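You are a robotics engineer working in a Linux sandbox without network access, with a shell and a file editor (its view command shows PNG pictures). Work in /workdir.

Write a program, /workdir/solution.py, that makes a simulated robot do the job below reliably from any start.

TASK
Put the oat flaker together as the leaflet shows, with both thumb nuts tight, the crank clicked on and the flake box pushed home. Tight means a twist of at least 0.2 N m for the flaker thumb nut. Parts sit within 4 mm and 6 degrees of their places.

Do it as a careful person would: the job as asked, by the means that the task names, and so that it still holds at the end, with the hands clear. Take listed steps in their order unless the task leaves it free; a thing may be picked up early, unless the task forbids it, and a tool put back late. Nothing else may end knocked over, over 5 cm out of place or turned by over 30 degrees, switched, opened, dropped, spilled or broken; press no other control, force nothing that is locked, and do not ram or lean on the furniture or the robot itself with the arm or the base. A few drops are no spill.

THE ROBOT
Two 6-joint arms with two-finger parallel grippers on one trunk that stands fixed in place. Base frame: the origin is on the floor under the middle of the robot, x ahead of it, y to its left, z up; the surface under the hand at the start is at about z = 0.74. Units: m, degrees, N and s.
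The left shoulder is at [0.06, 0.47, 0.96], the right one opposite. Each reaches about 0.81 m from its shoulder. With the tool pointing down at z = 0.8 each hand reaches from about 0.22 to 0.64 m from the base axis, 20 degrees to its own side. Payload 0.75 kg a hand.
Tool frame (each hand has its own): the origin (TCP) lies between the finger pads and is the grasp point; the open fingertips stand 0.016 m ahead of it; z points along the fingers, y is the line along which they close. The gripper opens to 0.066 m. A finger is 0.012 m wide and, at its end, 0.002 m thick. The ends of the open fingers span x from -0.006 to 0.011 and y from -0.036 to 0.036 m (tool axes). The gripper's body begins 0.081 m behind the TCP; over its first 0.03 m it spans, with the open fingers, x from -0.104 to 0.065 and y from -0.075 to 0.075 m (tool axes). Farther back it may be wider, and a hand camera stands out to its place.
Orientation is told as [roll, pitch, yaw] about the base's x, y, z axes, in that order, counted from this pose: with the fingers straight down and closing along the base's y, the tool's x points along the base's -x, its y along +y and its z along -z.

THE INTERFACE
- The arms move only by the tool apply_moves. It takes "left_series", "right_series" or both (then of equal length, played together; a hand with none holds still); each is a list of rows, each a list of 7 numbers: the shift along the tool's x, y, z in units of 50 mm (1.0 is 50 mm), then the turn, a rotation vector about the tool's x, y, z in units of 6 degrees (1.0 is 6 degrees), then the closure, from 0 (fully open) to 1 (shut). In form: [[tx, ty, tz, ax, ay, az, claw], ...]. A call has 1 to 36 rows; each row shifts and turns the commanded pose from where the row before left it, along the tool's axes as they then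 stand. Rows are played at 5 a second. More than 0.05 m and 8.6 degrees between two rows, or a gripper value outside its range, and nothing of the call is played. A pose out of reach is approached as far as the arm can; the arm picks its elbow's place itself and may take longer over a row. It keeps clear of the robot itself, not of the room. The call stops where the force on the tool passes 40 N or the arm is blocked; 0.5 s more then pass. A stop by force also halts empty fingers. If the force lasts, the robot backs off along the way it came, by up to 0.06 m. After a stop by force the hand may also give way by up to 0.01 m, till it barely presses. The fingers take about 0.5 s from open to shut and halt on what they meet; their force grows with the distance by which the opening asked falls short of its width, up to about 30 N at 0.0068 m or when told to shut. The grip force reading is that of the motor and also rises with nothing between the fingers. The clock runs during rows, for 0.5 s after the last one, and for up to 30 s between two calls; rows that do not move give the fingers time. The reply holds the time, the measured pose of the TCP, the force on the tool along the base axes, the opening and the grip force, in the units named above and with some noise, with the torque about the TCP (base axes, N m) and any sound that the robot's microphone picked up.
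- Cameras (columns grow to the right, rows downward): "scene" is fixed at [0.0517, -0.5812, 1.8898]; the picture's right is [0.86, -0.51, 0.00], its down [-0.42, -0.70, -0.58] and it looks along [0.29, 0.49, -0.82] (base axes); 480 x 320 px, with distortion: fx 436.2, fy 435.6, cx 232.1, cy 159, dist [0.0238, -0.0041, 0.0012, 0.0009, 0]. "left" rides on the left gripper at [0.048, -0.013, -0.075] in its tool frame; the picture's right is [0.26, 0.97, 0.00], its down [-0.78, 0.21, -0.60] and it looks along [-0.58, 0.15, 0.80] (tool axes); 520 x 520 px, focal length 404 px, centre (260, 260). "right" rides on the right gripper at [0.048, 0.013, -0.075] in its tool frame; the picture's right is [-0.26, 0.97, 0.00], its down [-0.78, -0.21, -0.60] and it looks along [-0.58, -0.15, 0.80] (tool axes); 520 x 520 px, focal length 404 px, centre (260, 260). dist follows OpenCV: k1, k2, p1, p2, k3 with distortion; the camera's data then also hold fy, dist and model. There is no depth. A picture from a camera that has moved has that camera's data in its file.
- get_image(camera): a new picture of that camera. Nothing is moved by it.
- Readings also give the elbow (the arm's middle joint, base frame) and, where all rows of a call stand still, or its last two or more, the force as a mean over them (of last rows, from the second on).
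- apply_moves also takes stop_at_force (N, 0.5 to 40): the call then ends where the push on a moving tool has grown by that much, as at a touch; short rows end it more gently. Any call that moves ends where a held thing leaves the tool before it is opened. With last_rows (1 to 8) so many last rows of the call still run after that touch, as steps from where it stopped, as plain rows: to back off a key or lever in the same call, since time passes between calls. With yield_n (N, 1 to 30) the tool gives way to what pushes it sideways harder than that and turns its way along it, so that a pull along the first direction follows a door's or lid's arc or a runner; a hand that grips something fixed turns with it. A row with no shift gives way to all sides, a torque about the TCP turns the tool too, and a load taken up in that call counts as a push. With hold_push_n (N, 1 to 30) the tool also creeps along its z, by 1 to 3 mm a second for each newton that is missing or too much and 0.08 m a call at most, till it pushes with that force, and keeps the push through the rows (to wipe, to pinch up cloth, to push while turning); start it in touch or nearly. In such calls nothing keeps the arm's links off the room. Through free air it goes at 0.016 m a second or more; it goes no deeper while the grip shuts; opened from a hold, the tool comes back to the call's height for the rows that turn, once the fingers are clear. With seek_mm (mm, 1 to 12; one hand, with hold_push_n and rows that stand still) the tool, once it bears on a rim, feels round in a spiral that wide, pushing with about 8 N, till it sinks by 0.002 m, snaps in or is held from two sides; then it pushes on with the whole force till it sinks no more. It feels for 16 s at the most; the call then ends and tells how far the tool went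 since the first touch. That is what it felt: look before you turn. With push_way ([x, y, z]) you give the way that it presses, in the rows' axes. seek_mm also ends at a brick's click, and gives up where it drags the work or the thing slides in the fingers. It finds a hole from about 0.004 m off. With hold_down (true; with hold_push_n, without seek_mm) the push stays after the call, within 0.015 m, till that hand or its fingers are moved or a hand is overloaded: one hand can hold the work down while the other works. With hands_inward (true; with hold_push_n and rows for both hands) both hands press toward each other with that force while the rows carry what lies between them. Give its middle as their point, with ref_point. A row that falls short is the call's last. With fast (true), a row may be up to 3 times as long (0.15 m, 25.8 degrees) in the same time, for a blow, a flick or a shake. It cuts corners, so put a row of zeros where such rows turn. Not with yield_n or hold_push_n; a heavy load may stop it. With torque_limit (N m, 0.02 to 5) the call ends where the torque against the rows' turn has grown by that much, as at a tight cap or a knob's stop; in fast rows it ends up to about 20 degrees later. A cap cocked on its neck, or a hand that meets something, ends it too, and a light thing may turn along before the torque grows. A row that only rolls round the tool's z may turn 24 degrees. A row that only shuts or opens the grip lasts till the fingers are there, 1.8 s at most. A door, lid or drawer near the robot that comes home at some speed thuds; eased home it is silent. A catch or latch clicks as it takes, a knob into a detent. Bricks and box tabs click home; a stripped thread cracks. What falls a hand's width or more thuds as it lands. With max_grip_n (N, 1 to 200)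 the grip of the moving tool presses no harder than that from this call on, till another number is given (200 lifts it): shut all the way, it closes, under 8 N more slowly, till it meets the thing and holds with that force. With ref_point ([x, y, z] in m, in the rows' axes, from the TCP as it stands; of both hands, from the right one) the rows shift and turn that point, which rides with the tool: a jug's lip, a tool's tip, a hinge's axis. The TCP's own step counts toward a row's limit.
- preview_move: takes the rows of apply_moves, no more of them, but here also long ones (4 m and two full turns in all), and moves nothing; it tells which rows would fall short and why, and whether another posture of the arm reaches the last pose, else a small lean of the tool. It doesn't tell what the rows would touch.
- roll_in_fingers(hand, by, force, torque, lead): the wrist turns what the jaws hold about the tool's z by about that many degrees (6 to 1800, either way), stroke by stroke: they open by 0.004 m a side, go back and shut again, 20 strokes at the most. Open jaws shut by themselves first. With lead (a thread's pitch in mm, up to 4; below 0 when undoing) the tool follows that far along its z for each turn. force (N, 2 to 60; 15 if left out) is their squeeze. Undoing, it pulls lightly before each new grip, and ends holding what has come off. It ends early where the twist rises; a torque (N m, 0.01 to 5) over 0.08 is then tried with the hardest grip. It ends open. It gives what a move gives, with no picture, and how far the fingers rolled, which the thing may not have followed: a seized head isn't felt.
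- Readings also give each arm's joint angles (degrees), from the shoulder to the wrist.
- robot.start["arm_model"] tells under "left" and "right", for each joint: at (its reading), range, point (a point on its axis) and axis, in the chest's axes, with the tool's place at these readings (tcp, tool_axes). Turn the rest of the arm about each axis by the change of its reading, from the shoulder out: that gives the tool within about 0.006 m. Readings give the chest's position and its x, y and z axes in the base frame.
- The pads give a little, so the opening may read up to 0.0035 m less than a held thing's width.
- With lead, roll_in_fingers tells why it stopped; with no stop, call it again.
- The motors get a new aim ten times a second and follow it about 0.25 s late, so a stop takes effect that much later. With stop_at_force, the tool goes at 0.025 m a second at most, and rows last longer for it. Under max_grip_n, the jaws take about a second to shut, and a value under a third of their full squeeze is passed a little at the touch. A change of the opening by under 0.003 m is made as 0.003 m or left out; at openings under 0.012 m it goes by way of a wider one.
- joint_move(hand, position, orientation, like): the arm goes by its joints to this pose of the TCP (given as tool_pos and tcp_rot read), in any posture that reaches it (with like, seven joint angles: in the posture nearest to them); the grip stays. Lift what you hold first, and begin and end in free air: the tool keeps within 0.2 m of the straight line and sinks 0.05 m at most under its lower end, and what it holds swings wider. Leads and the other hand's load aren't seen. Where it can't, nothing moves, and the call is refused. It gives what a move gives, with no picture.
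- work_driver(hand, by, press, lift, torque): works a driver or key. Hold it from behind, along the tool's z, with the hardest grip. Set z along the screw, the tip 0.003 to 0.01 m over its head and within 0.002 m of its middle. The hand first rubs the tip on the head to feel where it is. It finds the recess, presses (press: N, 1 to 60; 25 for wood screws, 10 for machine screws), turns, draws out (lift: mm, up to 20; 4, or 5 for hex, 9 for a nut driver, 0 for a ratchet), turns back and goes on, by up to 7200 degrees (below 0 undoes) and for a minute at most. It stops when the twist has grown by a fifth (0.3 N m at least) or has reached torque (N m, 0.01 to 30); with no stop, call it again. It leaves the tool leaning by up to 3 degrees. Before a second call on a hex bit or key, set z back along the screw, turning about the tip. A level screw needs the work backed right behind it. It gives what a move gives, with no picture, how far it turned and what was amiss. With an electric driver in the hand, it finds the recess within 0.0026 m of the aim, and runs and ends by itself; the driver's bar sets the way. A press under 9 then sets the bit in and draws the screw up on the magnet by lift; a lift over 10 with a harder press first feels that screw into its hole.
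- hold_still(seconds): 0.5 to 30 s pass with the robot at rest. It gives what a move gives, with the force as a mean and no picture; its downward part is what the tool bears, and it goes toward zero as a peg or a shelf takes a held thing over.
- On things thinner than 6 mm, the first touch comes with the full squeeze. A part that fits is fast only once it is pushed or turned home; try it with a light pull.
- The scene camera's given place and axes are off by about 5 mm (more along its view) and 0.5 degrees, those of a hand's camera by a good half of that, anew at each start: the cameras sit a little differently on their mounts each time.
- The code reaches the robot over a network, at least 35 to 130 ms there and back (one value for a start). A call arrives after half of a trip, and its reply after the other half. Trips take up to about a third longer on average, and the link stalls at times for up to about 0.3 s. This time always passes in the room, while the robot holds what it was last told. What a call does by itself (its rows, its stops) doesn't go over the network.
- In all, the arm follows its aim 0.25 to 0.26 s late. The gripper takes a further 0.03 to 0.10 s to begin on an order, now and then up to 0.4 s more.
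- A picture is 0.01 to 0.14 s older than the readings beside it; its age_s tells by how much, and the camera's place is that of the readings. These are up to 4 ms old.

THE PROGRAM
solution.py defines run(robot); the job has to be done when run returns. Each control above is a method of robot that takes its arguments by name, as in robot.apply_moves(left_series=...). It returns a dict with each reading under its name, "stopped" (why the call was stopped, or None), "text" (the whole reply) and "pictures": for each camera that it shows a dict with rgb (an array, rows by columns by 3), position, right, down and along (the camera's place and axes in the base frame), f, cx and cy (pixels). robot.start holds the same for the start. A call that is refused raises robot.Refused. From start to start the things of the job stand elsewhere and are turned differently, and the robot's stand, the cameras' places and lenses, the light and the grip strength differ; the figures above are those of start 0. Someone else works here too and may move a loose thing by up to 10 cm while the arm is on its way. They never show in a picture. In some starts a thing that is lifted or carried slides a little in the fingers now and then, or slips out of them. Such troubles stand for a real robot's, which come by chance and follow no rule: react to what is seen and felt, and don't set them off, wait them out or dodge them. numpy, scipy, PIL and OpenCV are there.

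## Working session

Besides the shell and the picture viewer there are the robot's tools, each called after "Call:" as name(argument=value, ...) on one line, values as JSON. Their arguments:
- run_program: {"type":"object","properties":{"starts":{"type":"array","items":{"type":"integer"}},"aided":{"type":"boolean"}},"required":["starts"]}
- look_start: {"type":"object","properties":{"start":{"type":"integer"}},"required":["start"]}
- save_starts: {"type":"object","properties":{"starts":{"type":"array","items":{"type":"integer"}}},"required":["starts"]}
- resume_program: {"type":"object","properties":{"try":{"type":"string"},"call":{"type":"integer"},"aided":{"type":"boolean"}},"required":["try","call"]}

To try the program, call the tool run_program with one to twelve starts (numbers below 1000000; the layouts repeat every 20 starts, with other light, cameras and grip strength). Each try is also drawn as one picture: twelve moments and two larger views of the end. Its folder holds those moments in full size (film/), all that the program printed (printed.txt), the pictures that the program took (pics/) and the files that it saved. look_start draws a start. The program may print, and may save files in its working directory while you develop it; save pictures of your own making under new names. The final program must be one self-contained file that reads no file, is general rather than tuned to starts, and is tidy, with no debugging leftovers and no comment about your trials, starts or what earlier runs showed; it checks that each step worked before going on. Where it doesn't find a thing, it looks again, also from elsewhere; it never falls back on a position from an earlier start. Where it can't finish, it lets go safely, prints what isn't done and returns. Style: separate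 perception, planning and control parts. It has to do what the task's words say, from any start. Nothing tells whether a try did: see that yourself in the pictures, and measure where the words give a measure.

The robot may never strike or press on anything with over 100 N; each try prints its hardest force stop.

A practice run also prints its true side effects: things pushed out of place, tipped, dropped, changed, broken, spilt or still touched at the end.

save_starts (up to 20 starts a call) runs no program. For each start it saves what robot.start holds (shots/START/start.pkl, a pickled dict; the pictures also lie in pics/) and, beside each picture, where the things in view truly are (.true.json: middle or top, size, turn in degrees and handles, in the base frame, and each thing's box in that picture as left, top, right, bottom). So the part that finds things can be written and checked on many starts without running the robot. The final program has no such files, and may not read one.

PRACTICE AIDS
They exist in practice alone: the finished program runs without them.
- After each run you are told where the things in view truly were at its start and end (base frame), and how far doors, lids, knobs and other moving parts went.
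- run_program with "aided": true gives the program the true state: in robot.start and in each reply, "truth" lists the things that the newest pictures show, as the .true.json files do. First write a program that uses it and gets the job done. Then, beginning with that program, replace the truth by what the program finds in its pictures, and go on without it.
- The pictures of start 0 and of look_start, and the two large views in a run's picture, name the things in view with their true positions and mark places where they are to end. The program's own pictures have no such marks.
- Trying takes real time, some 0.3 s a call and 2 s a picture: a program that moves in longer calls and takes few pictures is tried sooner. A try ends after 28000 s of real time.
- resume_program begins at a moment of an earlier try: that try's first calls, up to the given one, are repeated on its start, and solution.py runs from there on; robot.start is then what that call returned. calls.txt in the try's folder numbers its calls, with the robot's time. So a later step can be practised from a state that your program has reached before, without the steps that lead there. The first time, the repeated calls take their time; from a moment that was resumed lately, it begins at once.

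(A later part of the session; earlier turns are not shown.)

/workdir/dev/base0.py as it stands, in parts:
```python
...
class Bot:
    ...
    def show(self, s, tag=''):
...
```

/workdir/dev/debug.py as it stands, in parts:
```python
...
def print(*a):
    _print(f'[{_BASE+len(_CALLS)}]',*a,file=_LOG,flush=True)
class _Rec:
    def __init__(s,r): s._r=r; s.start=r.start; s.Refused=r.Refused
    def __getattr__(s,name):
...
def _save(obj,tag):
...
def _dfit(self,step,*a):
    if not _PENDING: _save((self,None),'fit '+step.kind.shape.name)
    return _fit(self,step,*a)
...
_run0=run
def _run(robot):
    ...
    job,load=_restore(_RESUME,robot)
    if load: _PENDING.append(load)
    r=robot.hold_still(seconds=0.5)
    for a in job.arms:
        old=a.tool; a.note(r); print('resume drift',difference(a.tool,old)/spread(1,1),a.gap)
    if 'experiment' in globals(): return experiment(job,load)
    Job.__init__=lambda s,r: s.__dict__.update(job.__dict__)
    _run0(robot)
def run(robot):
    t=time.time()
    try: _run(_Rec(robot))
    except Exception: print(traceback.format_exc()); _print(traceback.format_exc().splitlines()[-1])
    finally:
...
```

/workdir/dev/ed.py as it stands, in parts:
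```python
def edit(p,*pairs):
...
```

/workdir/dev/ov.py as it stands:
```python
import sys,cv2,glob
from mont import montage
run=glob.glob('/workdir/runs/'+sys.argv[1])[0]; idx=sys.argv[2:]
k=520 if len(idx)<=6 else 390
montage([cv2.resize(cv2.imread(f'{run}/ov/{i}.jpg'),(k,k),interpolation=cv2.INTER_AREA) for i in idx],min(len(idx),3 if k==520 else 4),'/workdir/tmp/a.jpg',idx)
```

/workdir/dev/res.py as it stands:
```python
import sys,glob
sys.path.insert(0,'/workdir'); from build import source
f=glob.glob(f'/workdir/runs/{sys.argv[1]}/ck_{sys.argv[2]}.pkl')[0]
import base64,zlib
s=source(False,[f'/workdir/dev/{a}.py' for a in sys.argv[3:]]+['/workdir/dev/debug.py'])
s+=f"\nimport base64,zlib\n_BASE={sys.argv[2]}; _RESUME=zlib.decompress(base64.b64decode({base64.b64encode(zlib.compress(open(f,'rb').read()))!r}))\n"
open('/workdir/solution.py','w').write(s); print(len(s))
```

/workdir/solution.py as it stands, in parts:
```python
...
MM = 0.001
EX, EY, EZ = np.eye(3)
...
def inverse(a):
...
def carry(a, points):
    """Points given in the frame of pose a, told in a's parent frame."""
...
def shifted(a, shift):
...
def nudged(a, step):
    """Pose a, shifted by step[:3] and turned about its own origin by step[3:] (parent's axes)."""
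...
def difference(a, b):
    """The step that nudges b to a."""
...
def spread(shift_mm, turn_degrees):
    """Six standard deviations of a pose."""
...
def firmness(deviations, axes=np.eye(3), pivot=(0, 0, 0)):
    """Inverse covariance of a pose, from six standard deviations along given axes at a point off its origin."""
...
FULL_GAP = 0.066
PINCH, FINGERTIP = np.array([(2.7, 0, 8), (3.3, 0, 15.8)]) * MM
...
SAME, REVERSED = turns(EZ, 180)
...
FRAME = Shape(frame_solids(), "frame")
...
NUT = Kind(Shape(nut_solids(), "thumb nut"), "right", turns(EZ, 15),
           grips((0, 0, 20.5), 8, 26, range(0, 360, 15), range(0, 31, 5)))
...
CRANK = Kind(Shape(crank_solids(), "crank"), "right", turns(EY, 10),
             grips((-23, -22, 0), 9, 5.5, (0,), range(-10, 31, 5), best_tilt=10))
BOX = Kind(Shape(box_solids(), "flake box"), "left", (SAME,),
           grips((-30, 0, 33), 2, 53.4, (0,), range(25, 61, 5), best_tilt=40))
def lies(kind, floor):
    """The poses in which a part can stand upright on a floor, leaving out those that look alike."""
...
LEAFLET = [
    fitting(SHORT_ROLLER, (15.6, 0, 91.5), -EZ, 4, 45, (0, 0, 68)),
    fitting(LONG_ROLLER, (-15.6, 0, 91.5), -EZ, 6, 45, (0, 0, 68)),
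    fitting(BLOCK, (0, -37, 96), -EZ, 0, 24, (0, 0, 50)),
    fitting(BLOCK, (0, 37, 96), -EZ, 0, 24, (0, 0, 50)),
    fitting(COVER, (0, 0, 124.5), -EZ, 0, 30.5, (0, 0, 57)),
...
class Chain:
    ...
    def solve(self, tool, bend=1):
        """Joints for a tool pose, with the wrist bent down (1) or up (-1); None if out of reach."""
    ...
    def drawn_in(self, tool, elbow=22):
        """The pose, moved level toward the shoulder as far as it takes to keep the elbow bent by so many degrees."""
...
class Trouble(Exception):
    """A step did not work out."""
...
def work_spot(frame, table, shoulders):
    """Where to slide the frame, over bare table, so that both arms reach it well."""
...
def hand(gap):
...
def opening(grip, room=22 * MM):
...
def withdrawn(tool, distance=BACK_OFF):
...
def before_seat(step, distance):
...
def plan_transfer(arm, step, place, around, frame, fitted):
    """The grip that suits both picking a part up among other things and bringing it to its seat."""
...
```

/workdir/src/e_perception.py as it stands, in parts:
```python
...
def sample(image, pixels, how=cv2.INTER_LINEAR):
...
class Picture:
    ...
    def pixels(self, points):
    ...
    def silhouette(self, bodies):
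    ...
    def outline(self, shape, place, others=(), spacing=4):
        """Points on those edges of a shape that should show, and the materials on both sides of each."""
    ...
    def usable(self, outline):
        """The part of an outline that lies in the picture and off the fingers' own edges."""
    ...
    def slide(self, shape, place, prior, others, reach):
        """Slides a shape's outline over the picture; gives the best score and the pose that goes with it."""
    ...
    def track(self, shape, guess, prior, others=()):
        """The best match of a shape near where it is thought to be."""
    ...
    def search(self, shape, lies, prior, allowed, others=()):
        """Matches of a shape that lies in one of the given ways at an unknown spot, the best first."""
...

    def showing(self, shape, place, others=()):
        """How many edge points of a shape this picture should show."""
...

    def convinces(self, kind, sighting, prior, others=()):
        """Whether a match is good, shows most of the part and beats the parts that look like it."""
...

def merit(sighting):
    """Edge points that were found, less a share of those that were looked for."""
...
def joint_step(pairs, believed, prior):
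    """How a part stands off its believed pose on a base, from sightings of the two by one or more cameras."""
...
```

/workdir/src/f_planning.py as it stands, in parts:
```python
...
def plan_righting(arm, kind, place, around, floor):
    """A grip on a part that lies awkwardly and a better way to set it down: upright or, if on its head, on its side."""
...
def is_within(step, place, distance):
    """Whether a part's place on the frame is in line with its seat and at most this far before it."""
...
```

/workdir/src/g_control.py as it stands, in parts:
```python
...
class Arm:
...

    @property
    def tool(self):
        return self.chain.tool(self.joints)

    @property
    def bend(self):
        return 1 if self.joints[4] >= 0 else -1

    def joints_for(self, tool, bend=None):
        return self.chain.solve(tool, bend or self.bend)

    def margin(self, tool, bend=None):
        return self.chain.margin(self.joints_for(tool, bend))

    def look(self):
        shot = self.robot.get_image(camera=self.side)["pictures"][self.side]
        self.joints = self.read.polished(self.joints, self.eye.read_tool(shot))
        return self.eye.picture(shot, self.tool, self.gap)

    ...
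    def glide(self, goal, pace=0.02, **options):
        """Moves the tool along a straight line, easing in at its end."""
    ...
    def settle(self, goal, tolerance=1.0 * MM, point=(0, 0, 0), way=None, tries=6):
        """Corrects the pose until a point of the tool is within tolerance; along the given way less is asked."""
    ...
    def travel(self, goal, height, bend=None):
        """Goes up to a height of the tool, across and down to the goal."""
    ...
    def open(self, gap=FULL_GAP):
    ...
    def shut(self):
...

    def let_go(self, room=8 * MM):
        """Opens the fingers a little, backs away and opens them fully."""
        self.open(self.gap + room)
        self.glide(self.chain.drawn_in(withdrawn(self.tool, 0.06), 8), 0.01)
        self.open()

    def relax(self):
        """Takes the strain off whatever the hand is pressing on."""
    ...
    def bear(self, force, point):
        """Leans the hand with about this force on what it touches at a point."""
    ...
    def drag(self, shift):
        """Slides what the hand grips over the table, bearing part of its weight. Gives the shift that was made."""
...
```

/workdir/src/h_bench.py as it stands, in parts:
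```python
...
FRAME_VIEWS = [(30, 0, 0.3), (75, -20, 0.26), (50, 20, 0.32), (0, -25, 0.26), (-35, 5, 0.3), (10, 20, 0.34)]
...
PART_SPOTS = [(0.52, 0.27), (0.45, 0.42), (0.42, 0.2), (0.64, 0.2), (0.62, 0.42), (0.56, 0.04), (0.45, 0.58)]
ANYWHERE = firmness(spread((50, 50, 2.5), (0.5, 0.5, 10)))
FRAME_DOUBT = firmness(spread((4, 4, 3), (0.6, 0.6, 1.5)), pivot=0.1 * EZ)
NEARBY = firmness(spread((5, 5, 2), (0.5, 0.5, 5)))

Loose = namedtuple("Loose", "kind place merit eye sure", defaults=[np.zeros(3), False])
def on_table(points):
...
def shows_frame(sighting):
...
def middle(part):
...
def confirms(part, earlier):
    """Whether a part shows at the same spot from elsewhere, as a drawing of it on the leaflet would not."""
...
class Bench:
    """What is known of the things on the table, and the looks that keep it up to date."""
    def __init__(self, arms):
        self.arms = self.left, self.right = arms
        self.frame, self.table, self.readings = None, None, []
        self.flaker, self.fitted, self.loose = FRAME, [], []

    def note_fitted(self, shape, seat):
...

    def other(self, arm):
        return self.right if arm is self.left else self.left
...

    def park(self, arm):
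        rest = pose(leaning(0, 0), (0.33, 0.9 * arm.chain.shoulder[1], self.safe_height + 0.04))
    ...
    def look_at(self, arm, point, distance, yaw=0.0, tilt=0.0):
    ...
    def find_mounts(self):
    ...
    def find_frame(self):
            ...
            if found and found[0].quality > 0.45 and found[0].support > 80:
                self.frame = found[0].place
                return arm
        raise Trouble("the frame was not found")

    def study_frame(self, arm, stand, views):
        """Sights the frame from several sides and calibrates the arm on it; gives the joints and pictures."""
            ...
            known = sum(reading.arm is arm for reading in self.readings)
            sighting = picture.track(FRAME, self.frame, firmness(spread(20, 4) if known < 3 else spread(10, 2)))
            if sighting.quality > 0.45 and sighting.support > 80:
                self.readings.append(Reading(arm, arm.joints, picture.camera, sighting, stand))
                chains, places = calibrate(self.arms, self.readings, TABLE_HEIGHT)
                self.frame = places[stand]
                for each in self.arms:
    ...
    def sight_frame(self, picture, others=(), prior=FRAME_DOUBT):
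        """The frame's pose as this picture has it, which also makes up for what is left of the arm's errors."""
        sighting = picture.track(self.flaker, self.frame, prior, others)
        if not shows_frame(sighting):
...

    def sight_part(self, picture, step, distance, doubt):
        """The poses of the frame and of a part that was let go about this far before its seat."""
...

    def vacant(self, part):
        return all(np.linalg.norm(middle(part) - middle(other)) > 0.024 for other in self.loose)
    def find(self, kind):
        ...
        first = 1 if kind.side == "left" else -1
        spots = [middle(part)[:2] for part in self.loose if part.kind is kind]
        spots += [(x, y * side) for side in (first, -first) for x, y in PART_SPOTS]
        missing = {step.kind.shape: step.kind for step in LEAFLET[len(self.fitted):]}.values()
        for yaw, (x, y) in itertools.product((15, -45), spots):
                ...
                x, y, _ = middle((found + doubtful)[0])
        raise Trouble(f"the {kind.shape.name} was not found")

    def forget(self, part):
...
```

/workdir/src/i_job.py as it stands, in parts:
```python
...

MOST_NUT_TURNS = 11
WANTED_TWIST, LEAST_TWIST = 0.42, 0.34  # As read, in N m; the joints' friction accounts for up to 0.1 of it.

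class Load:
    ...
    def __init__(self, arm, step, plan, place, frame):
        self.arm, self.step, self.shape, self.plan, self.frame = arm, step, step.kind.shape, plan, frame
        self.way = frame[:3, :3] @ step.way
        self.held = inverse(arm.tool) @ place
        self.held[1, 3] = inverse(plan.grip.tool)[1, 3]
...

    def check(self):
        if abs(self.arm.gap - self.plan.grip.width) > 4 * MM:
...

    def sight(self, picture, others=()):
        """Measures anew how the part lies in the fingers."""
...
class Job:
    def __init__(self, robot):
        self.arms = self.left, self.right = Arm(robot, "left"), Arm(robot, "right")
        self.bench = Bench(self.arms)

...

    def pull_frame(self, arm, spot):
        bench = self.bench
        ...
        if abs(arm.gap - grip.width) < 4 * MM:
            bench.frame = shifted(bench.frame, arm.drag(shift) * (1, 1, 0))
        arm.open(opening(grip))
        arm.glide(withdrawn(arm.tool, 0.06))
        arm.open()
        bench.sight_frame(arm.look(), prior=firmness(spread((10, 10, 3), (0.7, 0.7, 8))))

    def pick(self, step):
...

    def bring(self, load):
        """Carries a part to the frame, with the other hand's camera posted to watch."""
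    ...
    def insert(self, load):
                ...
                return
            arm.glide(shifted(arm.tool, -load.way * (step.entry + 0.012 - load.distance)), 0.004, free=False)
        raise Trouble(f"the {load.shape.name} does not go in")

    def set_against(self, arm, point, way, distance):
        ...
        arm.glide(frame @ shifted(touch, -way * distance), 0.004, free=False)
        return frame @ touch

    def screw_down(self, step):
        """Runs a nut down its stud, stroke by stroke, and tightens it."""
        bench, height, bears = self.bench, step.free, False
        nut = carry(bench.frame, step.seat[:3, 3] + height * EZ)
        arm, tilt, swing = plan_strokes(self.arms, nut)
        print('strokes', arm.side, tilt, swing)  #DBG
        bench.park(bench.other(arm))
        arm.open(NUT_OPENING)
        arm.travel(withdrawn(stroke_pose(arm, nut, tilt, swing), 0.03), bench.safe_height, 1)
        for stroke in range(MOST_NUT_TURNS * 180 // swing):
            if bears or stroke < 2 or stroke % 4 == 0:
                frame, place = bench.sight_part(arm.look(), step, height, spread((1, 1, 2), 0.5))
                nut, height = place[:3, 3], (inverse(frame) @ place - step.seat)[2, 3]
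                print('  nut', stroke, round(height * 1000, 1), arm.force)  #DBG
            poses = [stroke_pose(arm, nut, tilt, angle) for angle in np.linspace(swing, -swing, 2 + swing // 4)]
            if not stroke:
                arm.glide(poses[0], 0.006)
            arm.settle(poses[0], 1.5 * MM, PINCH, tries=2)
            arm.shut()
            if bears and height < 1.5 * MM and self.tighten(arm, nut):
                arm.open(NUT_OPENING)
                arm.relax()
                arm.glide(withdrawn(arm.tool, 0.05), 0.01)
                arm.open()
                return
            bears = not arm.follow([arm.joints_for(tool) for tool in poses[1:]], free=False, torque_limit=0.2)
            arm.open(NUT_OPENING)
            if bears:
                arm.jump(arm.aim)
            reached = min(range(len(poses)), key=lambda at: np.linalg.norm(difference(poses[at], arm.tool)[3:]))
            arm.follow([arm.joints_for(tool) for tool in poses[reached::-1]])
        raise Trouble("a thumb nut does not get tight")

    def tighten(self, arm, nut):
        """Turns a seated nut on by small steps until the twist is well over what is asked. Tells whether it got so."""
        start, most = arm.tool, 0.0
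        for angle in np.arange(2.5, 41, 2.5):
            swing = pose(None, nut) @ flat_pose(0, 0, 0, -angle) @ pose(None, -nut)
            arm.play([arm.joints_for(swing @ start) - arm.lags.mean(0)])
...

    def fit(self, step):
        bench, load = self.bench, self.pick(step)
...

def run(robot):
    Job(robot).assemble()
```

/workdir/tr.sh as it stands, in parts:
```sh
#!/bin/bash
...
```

```bash
cd /workdir && python - <<'E'
from dev.ed import edit
edit('g_control.py',
('    def joints_for','    def look('),'''    def joints_for(self, tool, bend=None):
        joints = self.chain.solve(tool, bend or self.bend)
        if joints is None:
            raise Trouble(f"a pose is out of the {self.side} arm's reach")
        return joints

    def margin(self, tool, bend=None):
        return self.chain.margin(self.chain.solve(tool, bend or self.bend))

''',
'''        self.open(self.gap + room)
        self.glide(self.chain.drawn_in(withdrawn(self.tool, 0.06), 8), 0.01)
''','''        self.open(self.gap + room)
        self.glide(withdrawn(self.tool, 0.06), 0.01)
''',"def let_go(self, room=8 * MM)","def let_go(self, room=9 * MM)")
edit('h_bench.py',
"self.frame, self.table, self.readings = None, None, []","self.frame, self.table, self.readings, self.stand = None, None, [], 0",
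'''    def other(self, arm):''','''    def arm_for(self, kind):
        return self.left if kind.side == "left" else self.right

    def other(self, arm):''',
"                self.frame = found[0].place\n","                self.frame, self.stand = found[0].place, self.stand + 1\n",
"def study_frame(self, arm, stand, views)","def study_frame(self, arm, views)",
"picture.track(FRAME, self.frame,","picture.track(self.flaker, self.frame,",
"sighting, stand))","sighting, self.stand))","places[stand]","places[self.stand]",
('    def sight_part','    def vacant'),
'''    def frame_is_near(self, arm):
        """Whether the frame still stands about where it stood."""
        self.park(self.other(arm))
        picture = self.look_at(arm, carry(self.frame, (0, 0, 0.08)), 0.3, 20)
        sighting = picture.track(self.flaker, self.frame, FRAME_PUSHED)
        if sighting.quality > 0.42:
            self.sight_frame(picture, prior=FRAME_PUSHED)
        return sighting.quality > 0.42

    def sight_part(self, picture, shape, guesses, doubt, others=()):
        """Sightings of a part that lies near one of some places on the frame and of the frame, if both show."""
        hiding = [(shape, self.frame @ guesses[0])] if len(guesses) == 1 else []
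        frame = picture.track(self.flaker, self.frame, FRAME_DOUBT, [*hiding, *others])
        if not shows_frame(frame):
            return None
        others, prior = [(self.flaker, frame.place), *others], firmness(doubt)
        guesses = sorted((frame.place @ guess for guess in guesses),
                         key=lambda guess: -picture.slide(shape, guess, prior, others, 8)[0])
        part = max((picture.track(shape, guess, prior, others) for guess in guesses[:3]), key=merit)
        return (part, frame) if part.quality > 0.35 and part.support > 20 else None

    def inspect(self, step, distances, at_hand):
        """Where on the frame a part is that should be one of these distances before its seat; None if it is not seen.

        A hand that has just left the part looks from where it is. What seems amiss gets a look from elsewhere.
        """
        kind, arm, place = step.kind, at_hand or self.arm_for(step.kind), None
        guesses = [before_seat(step, distance) @ twin for distance in distances
                   for twin in (kind.twins if kind is CRANK else [SAME])]
        for yaw in (None, 0, 40) if at_hand else (0, 40):
            if yaw is None:
                views = [(arm.look(), ()), (self.other(arm).look(), [(hand(FULL_GAP), arm.tool)])]
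            else:
                self.park(self.other(arm))
                views = [(self.look_at(arm, carry(self.frame @ step.seat, kind.shape.middle), 0.22, yaw, 10), ())]
            pairs = [self.sight_part(picture, kind.shape, guesses, spread(4, 5), others) for picture, others in views]
            pairs = [pair for pair in pairs if pair]
            if pairs:
                first = inverse(pairs[0][1].place) @ pairs[0][0].place
                guess = min(guesses, key=lambda each: np.linalg.norm(difference(each, first) / spread(1, 1)))
                place = inverse(self.frame) @ nudged(self.frame @ guess, joint_step(pairs, guess, firmness(spread(4, 5))))
                print('inspect', kind.shape.name, yaw, np.round(difference(place, guess) / spread(1, 1), 1), np.round(difference(guess, step.seat) / spread(1, 1)))  #DBG
                if is_within(step, place, distances[0]):
                    break
        return place

    def survey(self, picture, kinds):
        """Notes the loose parts that a picture shows. Gives them, and the doubtful matches."""
        flaker, found, doubtful = [(self.flaker, self.frame)], [], []
        covered = picture.silhouette(flaker)

        def allowed(points):
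            return on_table(points) & (sample(covered, picture.pixels(points)) == 0)

        for kind in kinds:
            sightings = []
            for fall in [np.eye(3), *(kind.falls if kind.shape in self.dropped else ())]:
                sightings += picture.search(kind.shape, lies(kind, self.floor, fall), ANYWHERE, allowed, flaker)
            for part in [part for part in self.loose if part.kind is kind]:
                sightings.append(picture.track(kind.shape, part.place, NEARBY, flaker))
                if sightings[-1].quality < 0.4 and picture.shown_share(kind.shape, part.place, flaker) > 0.7:
                    self.forget(part)
            for sighting in sightings:
                part = Loose(kind, sighting.place, merit(sighting), picture.camera[:3, 3], False)
                if picture.convinces(kind, sighting, ANYWHERE, flaker):
                    sure = sighting.quality > 0.5 and any(confirms(part, earlier) for earlier in self.loose)
                    found.append(part._replace(sure=sure))
                elif sighting.quality > 0.45:
                    doubtful.append(part)
        known, self.loose = self.loose, []
        for part in sorted(found, key=lambda part: -part.merit) + known:
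            if self.vacant(part):
                self.loose.append(part)
        print('loose', [(p.kind.shape.name, np.round(p.place[:3, 3] * 1000).astype(int).tolist()) for p in self.loose if any(p is f for f in found)])  #DBG
        return [part for part in self.loose if any(part is new for new in found)], list(filter(self.vacant, doubtful))

''',
'''        spots = [middle(part)[:2] for part in self.loose if part.kind is kind]
        spots += [(x, y * side) for side in (first, -first) for x, y in PART_SPOTS]
''','''        last = [middle(part)[:2] for part in self.loose if part.kind is kind]
        spots = [(x, y * side) for side in (first, -first) for x, y in PART_SPOTS]
        if last:
            spots = last + sorted(spots, key=lambda spot: np.linalg.norm(spot - last[0]))
''',
'''        raise Trouble(f"the {kind.shape.name} was not found")
''','''        self.dropped.add(kind.shape)
        raise Trouble(f"the {kind.shape.name} was not found")

    def note_dropped(self, kind, point):
        """Has the search for a part begin under where it was lost, and allow for its having fallen over."""
        self.dropped.add(kind.shape)
        self.loose.insert(0, Loose(kind, shifted(lies(kind, self.floor)[0], point * (1, 1, 0)), 0.0))
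''',
"self.flaker, self.fitted, self.loose = FRAME, [], []","self.flaker, self.fitted, self.loose, self.dropped = FRAME, [], [], set()",
'''    def park(self''','''    @property
    def floor(self):
        """The height at which loose parts rest, on a tray or about as well on the table."""
        return self.frame[2, 3] + 3 * MM

    def park(self''',
"NEARBY = ","FRAME_PUSHED = firmness(spread((12, 12, 3), (0.7, 0.7, 8)))\nNEARBY = ")
edit('e_perception.py',('    def showing','    def convinces'),'''    def shown_share(self, shape, place, others=()):
        """The share of a shape's edges that this picture should show."""
        shown = self.usable(self.outline(shape, place, [*others, *self.fingers]))
        return shown.weights.sum() / max(1, self.outline(shape, place).weights.sum())

''')
edit('i_job.py',
"MOST_NUT_TURNS = 11\n","TRIES = 6\nMOST_NUT_TURNS = 11\nBRACE_POINT, HUB_BACK, KNOB_END = np.array([(-15.6, 46.1, 70), (0, -26, 0), (-71.5, 0, 27.7)]) * MM\n",
('    def check(self)','    def sight(self'),'''    @property
    def is_held(self):
        return self.arm.claw == 1 and self.arm.gap > 0.6 * MM and abs(self.arm.gap - self.plan.grip.width) < 4 * MM

    def check(self):
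        if not self.is_held:
            raise Trouble(f"the {self.shape.name} is not in the fingers")

    def back_out(self):
        """Draws the part out of its fit, if it is in there."""
        clear = self.step.entry + 0.012
        if np.linalg.norm(self.place[:3, 3] - carry(self.frame, self.step.seat[:3, 3])) < clear:
            self.arm.glide(shifted(self.arm.tool, -self.way * (clear - self.distance)), 0.004, free=False)

''',
('        self.bench = Bench(self.arms)','    def pull_frame'),'''        self.robot, self.bench, self.load, self.rest = robot, Bench(self.arms), None, None

    def assemble(self):
        self.persist(lambda again: self.bench.find_mounts())
        self.persist(lambda again: self.set_up_frame())
        for step in LEAFLET:
            self.persist(lambda again: self.fit(step, again))

    def persist(self, action):
        """Does something, and after a mishap clears the hands and does it again."""
        for attempt in range(TRIES):
            try:
                if attempt:
                    self.clear_hands()
                return action(attempt > 0)
            except (Trouble, self.robot.Refused) as trouble:
                print(f"Mishap: {trouble}.")
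                reason = str(trouble)
        raise Trouble(reason)

    def clear_hands(self):
        """Puts back what a hand still holds and takes both hands away from the work."""
        load = self.load
        if load and load.is_held:
            load.back_out()
            self.set_down(min((self.rest @ twin for twin in load.step.kind.twins),
                              key=lambda place: np.linalg.norm(difference(place, load.origin)[3:])))
        elif load:
            self.bench.note_dropped(load.step.kind, carry(load.place, load.shape.middle))
        self.load = None
        for arm in self.arms:
            if arm.claw > 0 and arm.tool[2, 3] < self.bench.safe_height - 0.02:
                arm.relax()
                arm.let_go()
            arm.open()
        for arm in sorted(self.arms, key=lambda each: -each.tool[2, 3]):
            self.bench.park(arm)

    def set_up_frame(self):
        """Finds the frame, calibrates the arms on it and draws it to where both hands reach it."""
        bench = self.bench
        arm = bench.find_frame()
        bench.map_table(arm, bench.study_frame(arm, FRAME_VIEWS))
        spot = work_spot(bench.frame, bench.table, [each.chain.shoulder for each in self.arms])
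        for _ in range(3):
            if np.linalg.norm(spot[:3, 3] - bench.frame[:3, 3]) > 0.025:
                self.pull_frame(arm, shifted(bench.frame, spot[:3, 3] - bench.frame[:3, 3]))
        bench.study_frame(arm, FRAME_VIEWS[1:4])
        bench.study_frame(bench.other(arm), FRAME_VIEWS)

''',
('            bench.frame = shifted(bench.frame, arm.drag','    def bring'),
'''            bench.frame, bench.stand = shifted(bench.frame, arm.drag(shift) * (1, 1, 0)), bench.stand + 1
        arm.let_go(22 * MM)
        bench.sight_frame(arm.look(), prior=FRAME_PUSHED)

    def fit(self, step, again):
        """Puts the part of a step in its place. After a mishap it goes on from where the part has got to."""
        bench, kind, place, arm = self.bench, step.kind, None, None
        loose_fit = step.free if kind in (NUT, CRANK, BOX) else 0.0
        if again:
            if not bench.frame_is_near(bench.arm_for(kind)):
                self.set_up_frame()
            place = bench.inspect(step, (loose_fit, 0.0, step.entry), None)
        if place is None:
            arm = self.set_in(self.pick(step))
        elif not is_within(step, place, loose_fit):
            arm = self.set_in(self.pick(step, Loose(kind, bench.frame @ place, 0.0)))
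        if kind is NUT:
            arm = self.screw_down(step)
        elif kind is BOX:
            arm = self.push_home(step)
        elif kind is CRANK and not self.right.snaps:
            arm = self.press_hub(step)
        place = bench.inspect(step, (0.0,), arm)
        if place is None or not is_within(step, place, 0.0):
            raise Trouble(f"the {kind.shape.name} is not in its place")
        bench.note_fitted(kind.shape, place if kind is CRANK else step.seat)

    def pick(self, step, askew=None):
        """Lifts the part of a step off the table, standing it up first if need be, or off the frame if askew there."""
        bench, kind = self.bench, step.kind
        arms = bench.arm_for(kind), bench.other(bench.arm_for(kind))
        fitted = [(shape, bench.frame @ seat) for shape, seat in bench.fitted]
        for _ in range(4):
            part = askew or bench.find(kind)
            self.rest = self.rest if askew else part.place
            for arm in arms:
                plan = plan_transfer(arm, step, part.place, bench.around(part), bench.frame, fitted)
                if plan:
                    return self.grasp(arm, step, part, plan, -bench.frame[:3, :3] @ step.way if askew else EZ)
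                righting = not askew and plan_righting(arm, kind, part.place, bench.around(part), bench.frame[2, 3])
                if righting:
                    self.grasp(arm, step, part, righting[0], EZ)
                    self.set_down(righting[1])
                    break
            else:
                break
        raise Trouble(f"no way to hold the {kind.shape.name} was found")

    def grasp(self, arm, step, part, plan, way_out):
        """Closes in on a part, looking twice on the way, grips it and draws it clear."""
        bench, shape, place = self.bench, step.kind.shape, part.place
        bench.park(bench.other(arm))
        arm.open(opening(plan.grip))
        arm.travel(withdrawn(place @ plan.grip.tool, 0.07), bench.safe_height, plan.bend)
        for distance, doubt in ((0.035, 5), (0, 2)):
            prior = firmness(spread((doubt, doubt, 2), (0.5, 0.5, doubt)))
            sighting = arm.look().track(shape, place, prior, bench.around(part))
            if sighting.quality < 0.35:
                raise Trouble(f"the {shape.name} is no longer where it was")
            place = sighting.place
            arm.glide(withdrawn(place @ plan.grip.tool, distance), 0.008)
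        arm.settle(place @ plan.grip.tool, 1.5 * MM, PINCH, tries=3)
        print('  at grip', difference(arm.tool, place @ plan.grip.tool) / spread(1, 1))  #DBG
        arm.shut()
        bench.forget(part)
        self.load = Load(arm, step, plan, place, bench.frame)
        self.load.check()
        arm.glide(shifted(arm.tool, 0.05 * way_out), 0.01)
        self.load.sight(arm.look())
        return self.load

    def set_down(self, place):
        load, tool = self.load, place @ inverse(self.load.held)
        load.arm.travel(shifted(tool, 0.03 * EZ), self.bench.safe_height + 0.04)
        load.arm.glide(tool, 0.004, free=False)
        self.bench.loose.insert(0, Loose(load.step.kind, place, 0.0))
        self.load = None
        load.arm.let_go()

    def set_in(self, load):
        """Brings a part into its fit and lets go of it. Gives the arm."""
        load.arm.snaps = 0
        self.bring(load)
        self.insert(load)
        self.load = None
        if load.step.kind is CRANK:
            self.click_on(load.place[:3, 3])
        load.arm.let_go()
        return load.arm

''',
"            arm.glide(shifted(arm.tool, -load.way * (step.entry + 0.012 - load.distance)), 0.004, free=False)\n","            load.back_out()\n",
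"        self.way = frame[:3, :3] @ step.way\n","        self.origin, self.way = place, frame[:3, :3] @ step.way\n",
'''        return frame @ touch

''','''        return frame @ touch

    def click_on(self, hub):
        """Presses on the crank with the right hand until it snaps, while the left one holds the frame against it."""
        left, right, way = self.left, self.right, self.bench.frame[:3, 1]
        if right.snaps:
            return
        self.set_against(left, BRACE_POINT, -EY, -2 * MM)
        start = right.tool[:3, 3]
        for force in np.arange(4, 27, 2):
            left.bear(-max(3, force - 4) * way, carry(left.tool, FINGERTIP))
            right.bear(force * way, hub)
            print('  press', force, left.force, right.force, (right.tool[:3, 3] - start) * 1000)  #DBG
            if right.snaps or abs((right.tool[:3, 3] - start) @ way) > 0.015:
                break
        for share in (0.5, 0):
            right.bear(share * force * way, hub)
            left.bear(-share * force * way, carry(left.tool, FINGERTIP))
        left.let_go()

    def press_hub(self, step):
        """Presses a crank that hangs loose on its axle with the fingertips. Gives the arm."""
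        touch = self.set_against(self.right, carry(step.seat, HUB_BACK), EY, 0.0)
        self.click_on(carry(touch, FINGERTIP))
        self.right.let_go()
        if not self.right.snaps:
            raise Trouble("the crank does not click on")
        return self.right

    def push_home(self, step):
        """Pushes the flake box in by its knob. Gives the arm."""
        arm, way = self.bench.arm_for(step.kind), self.bench.frame[:3, 0]
        touch = self.set_against(arm, carry(step.seat, KNOB_END), EX, step.free + 8 * MM)
        for distance in np.linspace(step.free, -3 * MM, 5):
            arm.glide(shifted(touch, -way * distance), 0.003, free=False)
            print('  push', difference(arm.tool, touch) / spread(1, 1), arm.force)  #DBG
        arm.bear(5 * way, carry(touch, FINGERTIP))
        print('  push', difference(arm.tool, touch) / spread(1, 1), arm.force)  #DBG
        arm.relax()
        arm.let_go()
        return arm

''',
'''                frame, place = bench.sight_part(arm.look(), step, height, spread((1, 1, 2), 0.5))
                nut, height = place[:3, 3], (inverse(frame) @ place - step.seat)[2, 3]
''','''                pair = bench.sight_part(arm.look(), NUT.shape, [before_seat(step, height)], spread((1, 1, 2), 0.5))
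                if not pair:
                    raise Trouble("the thumb nut is not seen on its stud")
                nut, height = pair[0].place[:3, 3], (inverse(pair[1].place) @ pair[0].place - step.seat)[2, 3]
''',
'''                arm.open()
                return
''','''                arm.open()
                return arm
''',"and tightens it.","and tightens it. Gives the arm.",
('    def fit(self, step):',''),'''
def run(robot):
    job = Job(robot)
    try:
        job.assemble()
        print("The oat flaker is put together.")
    except Trouble as trouble:
        missing = [step.kind.shape.name for step in LEAFLET[len(job.bench.fitted):]]
        print(f"Gave up, as {trouble}. Not fitted: {', '.join(missing)}.")
    try:
        job.persist(lambda again: job.clear_hands())
    except Trouble as trouble:
        print(f"The hands could not be taken clear, as {trouble}.")
''')
edit('dev/debug.py',
"    _print(f'[{_BASE+len(_CALLS)}]',*a,file=_LOG,flush=True)\n","    _print(f'[{_BASE+len(_CALLS)}]',*a,file=_LOG,flush=True)\n    if str(a[0]).startswith(('Mishap','The ','Gave')): _print(f'[{_BASE+len(_CALLS)}]',*a)\n",
('    Job.__init__=lambda','def run(robot)'),'''    Job.__init__=lambda s,r: s.__dict__.update(job.__dict__)
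    def rest(self):
        for step in LEAFLET[len(self.bench.fitted):]: self.persist(lambda again: self.fit(step, again))
    Job.assemble=rest
    _run0(robot)
''',"    if load: _PENDING.append(load)\n",'''    if load: _PENDING.append(load)
    for o,d in [(job,dict(robot=robot,load=load,rest=None)),(job.bench,dict(stand=1,dropped=set()))]+[(a,dict(snaps=0)) for a in job.arms]:
        for k,v in d.items(): o.__dict__.setdefault(k,v)
''',"    if not _PENDING: _save(","    if not _PENDING and not a[0]: _save(")
E
grep -n "kind in (NUT" src/i_job.py; python dev/res.py 025_start5 585; python -m pyflakes solution.py 2>&1 | head
```

```text
133:        loose_fit = step.free if kind in (NUT, CRANK, BOX) else 0.0
156012
python3.13: No module named pyflakes
```

Call:
resume_program(try="025_start5", call=585)

```text
start 5: the program ran to its end; ended at 1457 s after 206 calls; force stops 0; side effects: none; picture: runs/028_start5/film.png
truly, at the start (base frame, m): short-axle roller middle [0.58, -0.199, 0.759], turned -121.0 degrees; long-axle roller middle [0.522, -0.232, 0.759], turned 174.0 degrees; bearing block middle [0.371, 0.27, 0.758], turned -90.0 degrees; bearing block middle [0.371, 0.335, 0.758], turned -90.0 degrees; flaker cover middle [0.466, 0.291, 0.755], turned -90.0 degrees; hopper middle [0.571, 0.279, 0.78], turned 0.0 degrees; flake box middle [0.479, 0.389, 0.77], turned -90.0 degrees; flaker thumb nut middle [0.447, -0.332, 0.757], turned -74.0 degrees; flaker thumb nut middle [0.394, -0.348, 0.757], turned -74.0 degrees; crank middle [0.419, -0.264, 0.755], turned -164.0 degrees; flaker parts tray middle [0.471, 0.329, 0.745], turned -90.0 degrees; oat flaker frame middle [0.525, 0.08, 0.817], turned -90.0 degrees; flaker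 fittings tray middle [0.483, -0.259, 0.745], turned -74.0 degrees
truly, at the end (base frame, m): long-axle roller middle [0.427, -0.021, 0.832], turned 4.0 degrees; bearing block middle [0.439, 0.031, 0.851], turned -86.0 degrees; flaker cover middle [0.441, -0.007, 0.876], turned -86.0 degrees; hopper middle [0.441, -0.007, 0.909], turned 95.0 degrees; flake box middle [0.422, -0.007, 0.78], turned -87.0 degrees; flaker thumb nut middle [0.4, 0.028, 0.886], turned -2.0 degrees; crank middle [0.432, -0.1, 0.805], turned 6.0 degrees; brown gift box lid flap middle [0.465, -0.539, 0.741], turned to 0.0 degrees (shut 90.0, open 0.0); flaker parts tray middle [0.471, 0.329, 0.745], turned -90.0 degrees; brown gift box left lid wing middle [0.365, -0.632, 0.741], turned to 0.0 degrees (shut 90.0, open 0.0); flaker fittings tray middle [0.485, -0.259, 0.745], turned -74.0 degrees; brown gift box lid middle [0.465, -0.635, 0.741], turned to 0.0 degrees (shut 90.0, open 0.0); brown gift box right lid wing middle [0.565, -0.632, 0.741], turned to 0.0 degrees (shut 90.0, open 0.0); brown gift box left back ear middle [0.355, -0.736, 0.741], turned to 0.0 degrees (shut 90.0, open 0.0)
truly, parts that move: brown gift box lid flap turns from 90 (shut) to 0 (open) degrees: 0 at the start, 0 to 0 on the way, 0 at the end; brown gift box left lid wing turns from 90 (shut) to 0 (open) degrees: 0 at the start, 0 to 0 on the way, 0 at the end; brown gift box lid turns from 90 (shut) to 0 (open) degrees: 0 at the start, 0 to 0 on the way, 0 at the end; brown gift box right lid wing turns from 90 (shut) to 0 (open) degrees: 0 at the start, 0 to 0 on the way, 0 at the end; brown gift box left back ear turns from 90 (shut) to 0 (open) degrees: 0 at the start, 0 to 0 on the way, 0 at the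 end
[788] The oat flaker is put together.
real 612s cpu 29s pics 53
```

```bash
cd /workdir; W=130 ./tr.sh 028_start5 585 800 "cam\|held\|track\|advance\|loose\|cheapest"
```

```text
[586] resume drift [-0.35 -0.05 0. 0. -0.01 -0.09] 0.0661
[586] resume drift [-0.43 0.03 0.05 0.11 0.01 0.01] 0.0658
[586] CHECKPOINT fit crank
[591] plan crank bend 1 pick z [0.25 0.07 -0.97] x-164 m10 put z [0.42 0.03 -0.91] x-176 m31 room [6.4, 3.1]
[599] at grip [-0.67 0.68 -0.31 0.32 0.07 0.12]
[602] CHECKPOINT holding
[609] gauged [-22.3 -37.6 38. -0.3 1. -0.4] [0.9 -0.4 0.8]
[612] gauged [-0.9 -29.3 -1.6 -0.2 0.4 0.2] [-1.4 -2.7 -0.6]
[616] lined up [-0.8 -24.9 -0.7 0.8 0.2 -0.4] [-0.7 -1.7 -0.4]
[622] sought [-0.3 -0.8 -1.2 -0.5 -0.1 -0.5] [0.7 0. 1.7]
[624] gauged [-0.5 -1.2 -1.4 -0.3 0.1 -0.4] [0.7 0. 1.7]
[624] touch [0. -0.94 -0.34] 1
[632] press 4 [-0.9 3.5 -0.9] [0.6 -6.8 -2.4] [0.6 0.34 -0.2]
[634] press 6 [0.2 4.4 -0.6] [-0.9 -11.8 -0.8] [1.01 0.55 0.48]
[636] press 8 [-0.8 5.7 -1.8] [-1.3 -15.4 -1.4] [0.97 0.75 -0.06]
[638] >> apply_moves heard: snap
[638] press 10 [-1.4 9.5 -2.3] [-5. -18.6 2.] [1.15 1.76 0.19]
[655] inspect crank 0 [0.1 -0.6 -0.6 -0.1 -0. 0.8] [0. 0. 0. -0. -90. -0.]
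[655] CHECKPOINT fit flake box
[658] plan flake box bend 1 pick z [0.65 -0. -0.76] x180 m10 put z [0.64 0.04 -0.77] x-176 m20 room [12.9, 5.3]
[666] at grip [1.05 -0.49 -0.76 -0.22 0.29 -0.03]
[669] CHECKPOINT holding
[676] gauged [-122.4 2.8 52.6 0. 0.2 -0.7] [-0.5 -0.2 0.3]
[679] gauged [-104.5 -0.3 2.9 0.2 0.3 0.1] [-1.4 4. 0.]
[683] lined up [-104.4 0.3 5.6 0.5 -0.2 0.3] [-0.8 1.3 -2.1]
[687] >> apply_moves the left tool went since the first touch: [0.0009, -0.0057, 0.0093]
[690] gauged [-96.2 -9.1 13.6 0.4 0.9 -1.6] [-0.7 3.1 -0.5]
[693] gauged [-106.6 -7.3 10.1 0.9 1.3 -1.6] [3.1 -5.5 -2.6]
[696] gauged [-105.2 -0.2 4.5 0.1 0.6 -0.1] [1.4 -3.2 -3.]
[700] lined up [-105.2 0.7 6. 0.1 0.1 0.2] [0.8 -3. -2.1]
[704] >> apply_moves the left tool went since the first touch: [0.0011, -0.0058, 0.0112]
[707] gauged [-95.5 -10.3 17. 0.5 0.5 -2.] [0.5 -0.9 -1.5]
[710] gauged [-106. -8.7 14.5 0.8 0.8 -1.5] [0.8 -4.8 -3.2]
[713] gauged [-104.1 -0.4 5.7 0.1 0.6 -0.4] [0.4 -4.2 -1.5]
[717] lined up [-104.5 1.4 6.3 0.3 0.5 -0.] [-1. 1.2 -1.5]
[721] >> apply_moves the left tool went since the first touch: [0.0007, -0.0069, 0.0126]
[724] gauged [-95.3 -13.6 17.9 -0.7 0.4 -2.2] [0.2 0.1 -1.1]
[727] gauged [-106.8 -11.7 14.1 -0.7 1. -1.6] [1.4 -4.2 -3.]
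[730] gauged [-103.9 1. 5.5 0.2 -0.1 -0.] [-0.2 -0.2 0.4]
[734] lined up [-104. 0. 6.2 0.3 0.2 0.5] [1.3 -0.2 0.6]
[737] >> apply_moves the left tool went since the first touch: [0.0013, -0.0065, 0.0122]
[740] gauged [-95.4 -10.8 17. 0.1 0.5 -1.9] [-0.4 1.2 -0.8]
[743] gauged [-105.2 -9.5 14.1 0.3 0.6 -1.9] [0.7 -4.6 -2.5]
[746] gauged [-104.8 -0.6 5.8 0.1 0.2 -0.2] [-0.1 -1. 0.8]
[750] lined up [-102.4 0.5 5.3 0.1 -0.3 0.1] [0.2 1.6 0.3]
[762] gauged [-40.8 -0.1 3.4 0.1 -0.4 0.1] [-1.6 2.2 0.1]
[765] touch [0.57 0. -0.82] 1
[772] push [-40.97 -5.55 2.63 -0.27 -0.29 -0.53] [-1.6 2.9 1.1]
[773] push [-33.94 -5.79 2.59 -0.55 0. -0.4] [-0.2 3.7 0.9]
[774] push [-25.1 -6.46 3.73 -0.65 0.11 -0.56] [-2.8 3.3 2.7]
[775] push [-13.64 -8.02 3.86 -0.78 -0.37 -1.08] [-2.1 1.6 1.8]
[776] push [-6.81 -8.08 4.02 -0.74 0.05 -0.93] [-2.6 -0.1 2.1]
[777] push [5.54 -4.85 8.58 -0.81 -0.87 -0.06] [-0.1 -6.7 -0.4]
[783] inspect flake box None [-4.6 0.1 -0.6 -0.5 1.2 -1.2] [0. 0. 0. 0. 0. 0.]
[788] inspect flake box 0 [-2.6 -0.4 -0.7 1.3 -0.2 -1.] [0. 0. 0. 0. 0. 0.]
[788] The oat flaker is put together.
```

View /workdir/runs/028_start5/film.png

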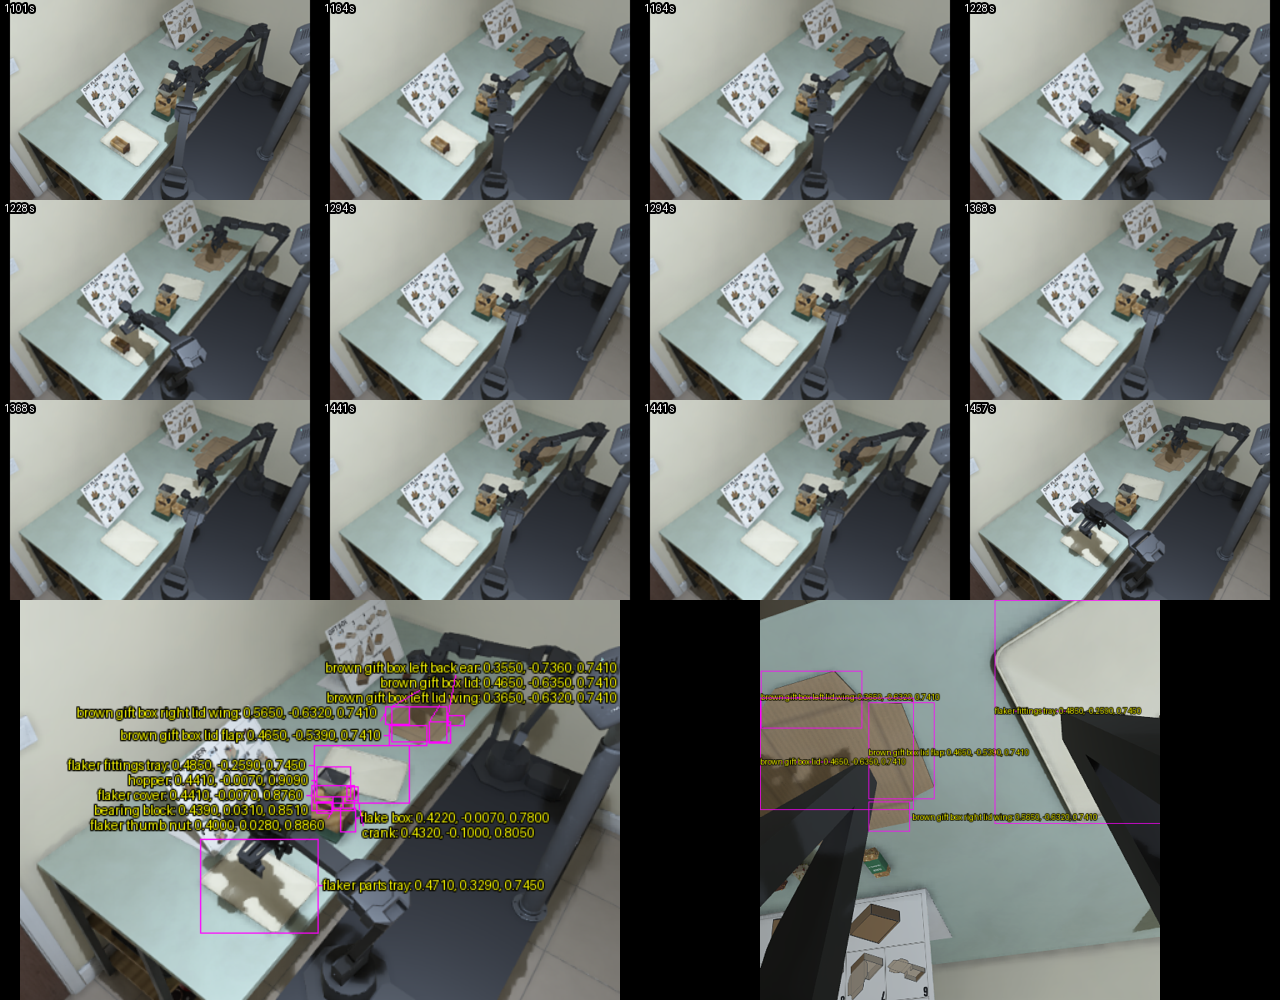

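```bash
cd /workdir && W=130 ./tr.sh 028_start5 676 690 "cam\|held"; echo; W=130 ./tr.sh 028_start5 700 703 ; W=130 ./tr.sh 028_start5 750 790 "cam\|held\|push"; cd dev; python ov.py 028_start5 20 21 47 49 51 52
```

```text
[676] pic20 track flaker q0.55 s426 at [438.7 -8.3 739.4] 3.8 [3. 0.3 -0.2 -0.1 -0. 0.2]
[676] pic20 track flake box q0.74 s62 at [311.8 -15.1 804.1] 3.2 [-1.3 -1.1 -0.5 -0.2 0.7 -0.4]
[676] gauged [-122.4 2.8 52.6 0. 0.2 -0.7] [-0.5 -0.2 0.3]
[678] pic21 track flake box q0.61 s208 at [328.2 -15.2 755.7] 4.1 [-0.1 -0. -0.2 -0. 0.4 -0.]
[678] pic21 track flaker q0.42 s213 at [437. -7.8 740.5] 3.8 [0.1 -0.5 0.2 -0.3 0.2 -0.4]
[679] pic22 track flaker q0.56 s403 at [438.7 -8.3 739.5] 3.8 [1.8 -0.9 -0.9 -0.3 -0. -0.3]
[679] pic22 track flake box q0.68 s67 at [330.3 -16.4 754.4] 3.7 [0.4 -0.9 -0.3 -0.1 0. -0.]
[679] gauged [-104.5 -0.3 2.9 0.2 0.3 0.1] [-1.4 4. 0.]
[683] lined up [-104.4 0.3 5.6 0.5 -0.2 0.3] [-0.8 1.3 -2.1]
[684] advance [-98.8 -0.5 4.8 0.1 0.1 -0.] [0.8 -4.4 -1.3]
[685] advance [-96. -1.5 4.6 0.2 0.3 -0.6] [-0.4 0.4 -3.1]
[686] advance [-96. -3.5 4.1 -0.4 0.4 -0.8] [-0.8 1. 0.8]
[687] >> apply_moves the left tool went since the first touch: [0.0009, -0.0057, 0.0093]
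[689] pic23 track flake box q0.66 s224 at [337. -23.1 766.2] 2.2 [0. -0.2 0.3 -0.2 -0.4 -0.2]
[689] pic23 track flaker q0.41 s249 at [437. -7.9 740.4] 3.6 [0.2 -0.6 -0.3 -0.1 0.2 -0.4]
[690] pic24 track flaker q0.57 s399 at [438.7 -8.5 739.4] 3.6 [1.9 -1.2 -1.2 -0.1 -0.1 -0.4]
[690] pic24 track flake box q0.70 s65 at [339. -24.8 765.5] 1.8 [0.2 -1.1 0.7 -0.1 -0.1 -0.]
[690] gauged [-96.2 -9.1 13.6 0.4 0.9 -1.6] [-0.7 3.1 -0.5]

[700] lined up [-105.2 0.7 6. 0.1 0.1 0.2] [0.8 -3. -2.1]
[701] advance [-99.9 -1.4 5.4 0.2 0.2 -0.3] [-1.4 3.8 0.9]
[702] advance [-96.1 -1. 4.1 0.1 0.2 -0.2] [-1.1 1.2 0.5]
[703] advance [-95.9 -3. 5.2 -0. 0.2 -0.3] [-2.7 2.5 0.8]
[750] lined up [-102.4 0.5 5.3 0.1 -0.3 0.1] [0.2 1.6 0.3]
[751] advance [-97.5 -0.1 4.1 -0.1 0.3 0.3] [-0.9 3. 0.5]
[752] advance [-91. -0.8 5.3 0. -0.1 -0.2] [-1.5 4.2 0.7]
[753] advance [-84.6 0.7 4.7 0.2 -0. 0.1] [-0.7 2.6 -0.2]
[754] advance [-78.1 -0.4 4.4 0. -0.1 -0.1] [-1. 4.1 0.9]
[755] advance [-74. 0.7 1.5 0.3 0.2 0.1] [-1.2 2.8 -0.1]
[756] advance [-67.4 0.8 4. 0.4 0. -0.2] [-1.7 3.2 0.4]
[757] advance [-60. -0.1 3.8 0.1 0. -0.3] [-1.9 4.1 1.]
[758] advance [-54.5 0.1 1.7 0.2 0.3 -0.1] [-0.7 3.2 0.6]
[759] advance [-47.3 -0.8 3.4 -0.2 0.1 -0.2] [-1. 3.9 -0.7]
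[760] advance [-41. -0. 3. 0.2 -0.2 -0.1] [-1.6 2.2 0.1]
[761] pic47 track flake box q0.49 s171 at [392. -10.8 755.9] 3.8 [0.2 0.1 0.2 -0. -0.3 0.1]
[761] pic47 track flaker q0.31 s142 at [437.8 -7.6 740.1] 3.6 [1. 0.2 -0.2 0.1 -0.2 -0.1]
[762] pic48 track flaker q0.52 s305 at [439.2 -8.2 739.2] 3.6 [2.5 -0.4 -1.1 -0.1 -0.2 -0.1]
[762] pic48 track flake box q0.34 s22 at [394. -11.4 754.6] 3.7 [-0.5 -0.2 0.1 0. 0. -0.]
[762] gauged [-40.8 -0.1 3.4 0.1 -0.4 0.1] [-1.6 2.2 0.1]
[765] touch [0.57 0. -0.82] 1
[769] pic49 track flaker q0.35 s264 at [437.3 -8. 740.2] 3.4 [1.7 0.6 0.6 -0. 0.2 -0.1]
[783] pic50 track flaker q0.51 s556 at [437.7 -7.6 739.8] 3.0 [0.1 0.4 0.1 0.3 0. -0.4]
[783] pic50 track flake box q0.49 s105 at [429. -8. 750.9] 1.9 [-4.3 -0.2 -0.9 -0.6 1.3 -1.1]
[783] pic51 track flaker q0.57 s429 at [438.5 -8.4 739.5] 3.5 [0.8 -0.4 -0.1 -0.1 -0.1 0.]
[783] pic51 track flake box q0.48 s39 at [430.5 -7.7 752.4] 2.2 [-3.6 1. 0.9 0.2 -0.5 -1.2]
[783] inspect flake box None [-4.6 0.1 -0.6 -0.5 1.2 -1.2] [0. 0. 0. 0. 0. 0.]
[788] pic52 track flaker q0.61 s428 at [437.1 -8.1 738.6] 3.4 [-0.6 -0.2 -1. 0.1 -0.1 -0.]
[788] pic52 track flake box q0.45 s32 at [429.7 -9. 749.6] 2.3 [-3. -0.6 -1. 1.4 0.3 -1.1]
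[788] inspect flake box 0 [-2.6 -0.4 -0.7 1.3 -0.2 -1.] [0. 0. 0. 0. 0. 0.]
[788] The oat flaker is put together.
```

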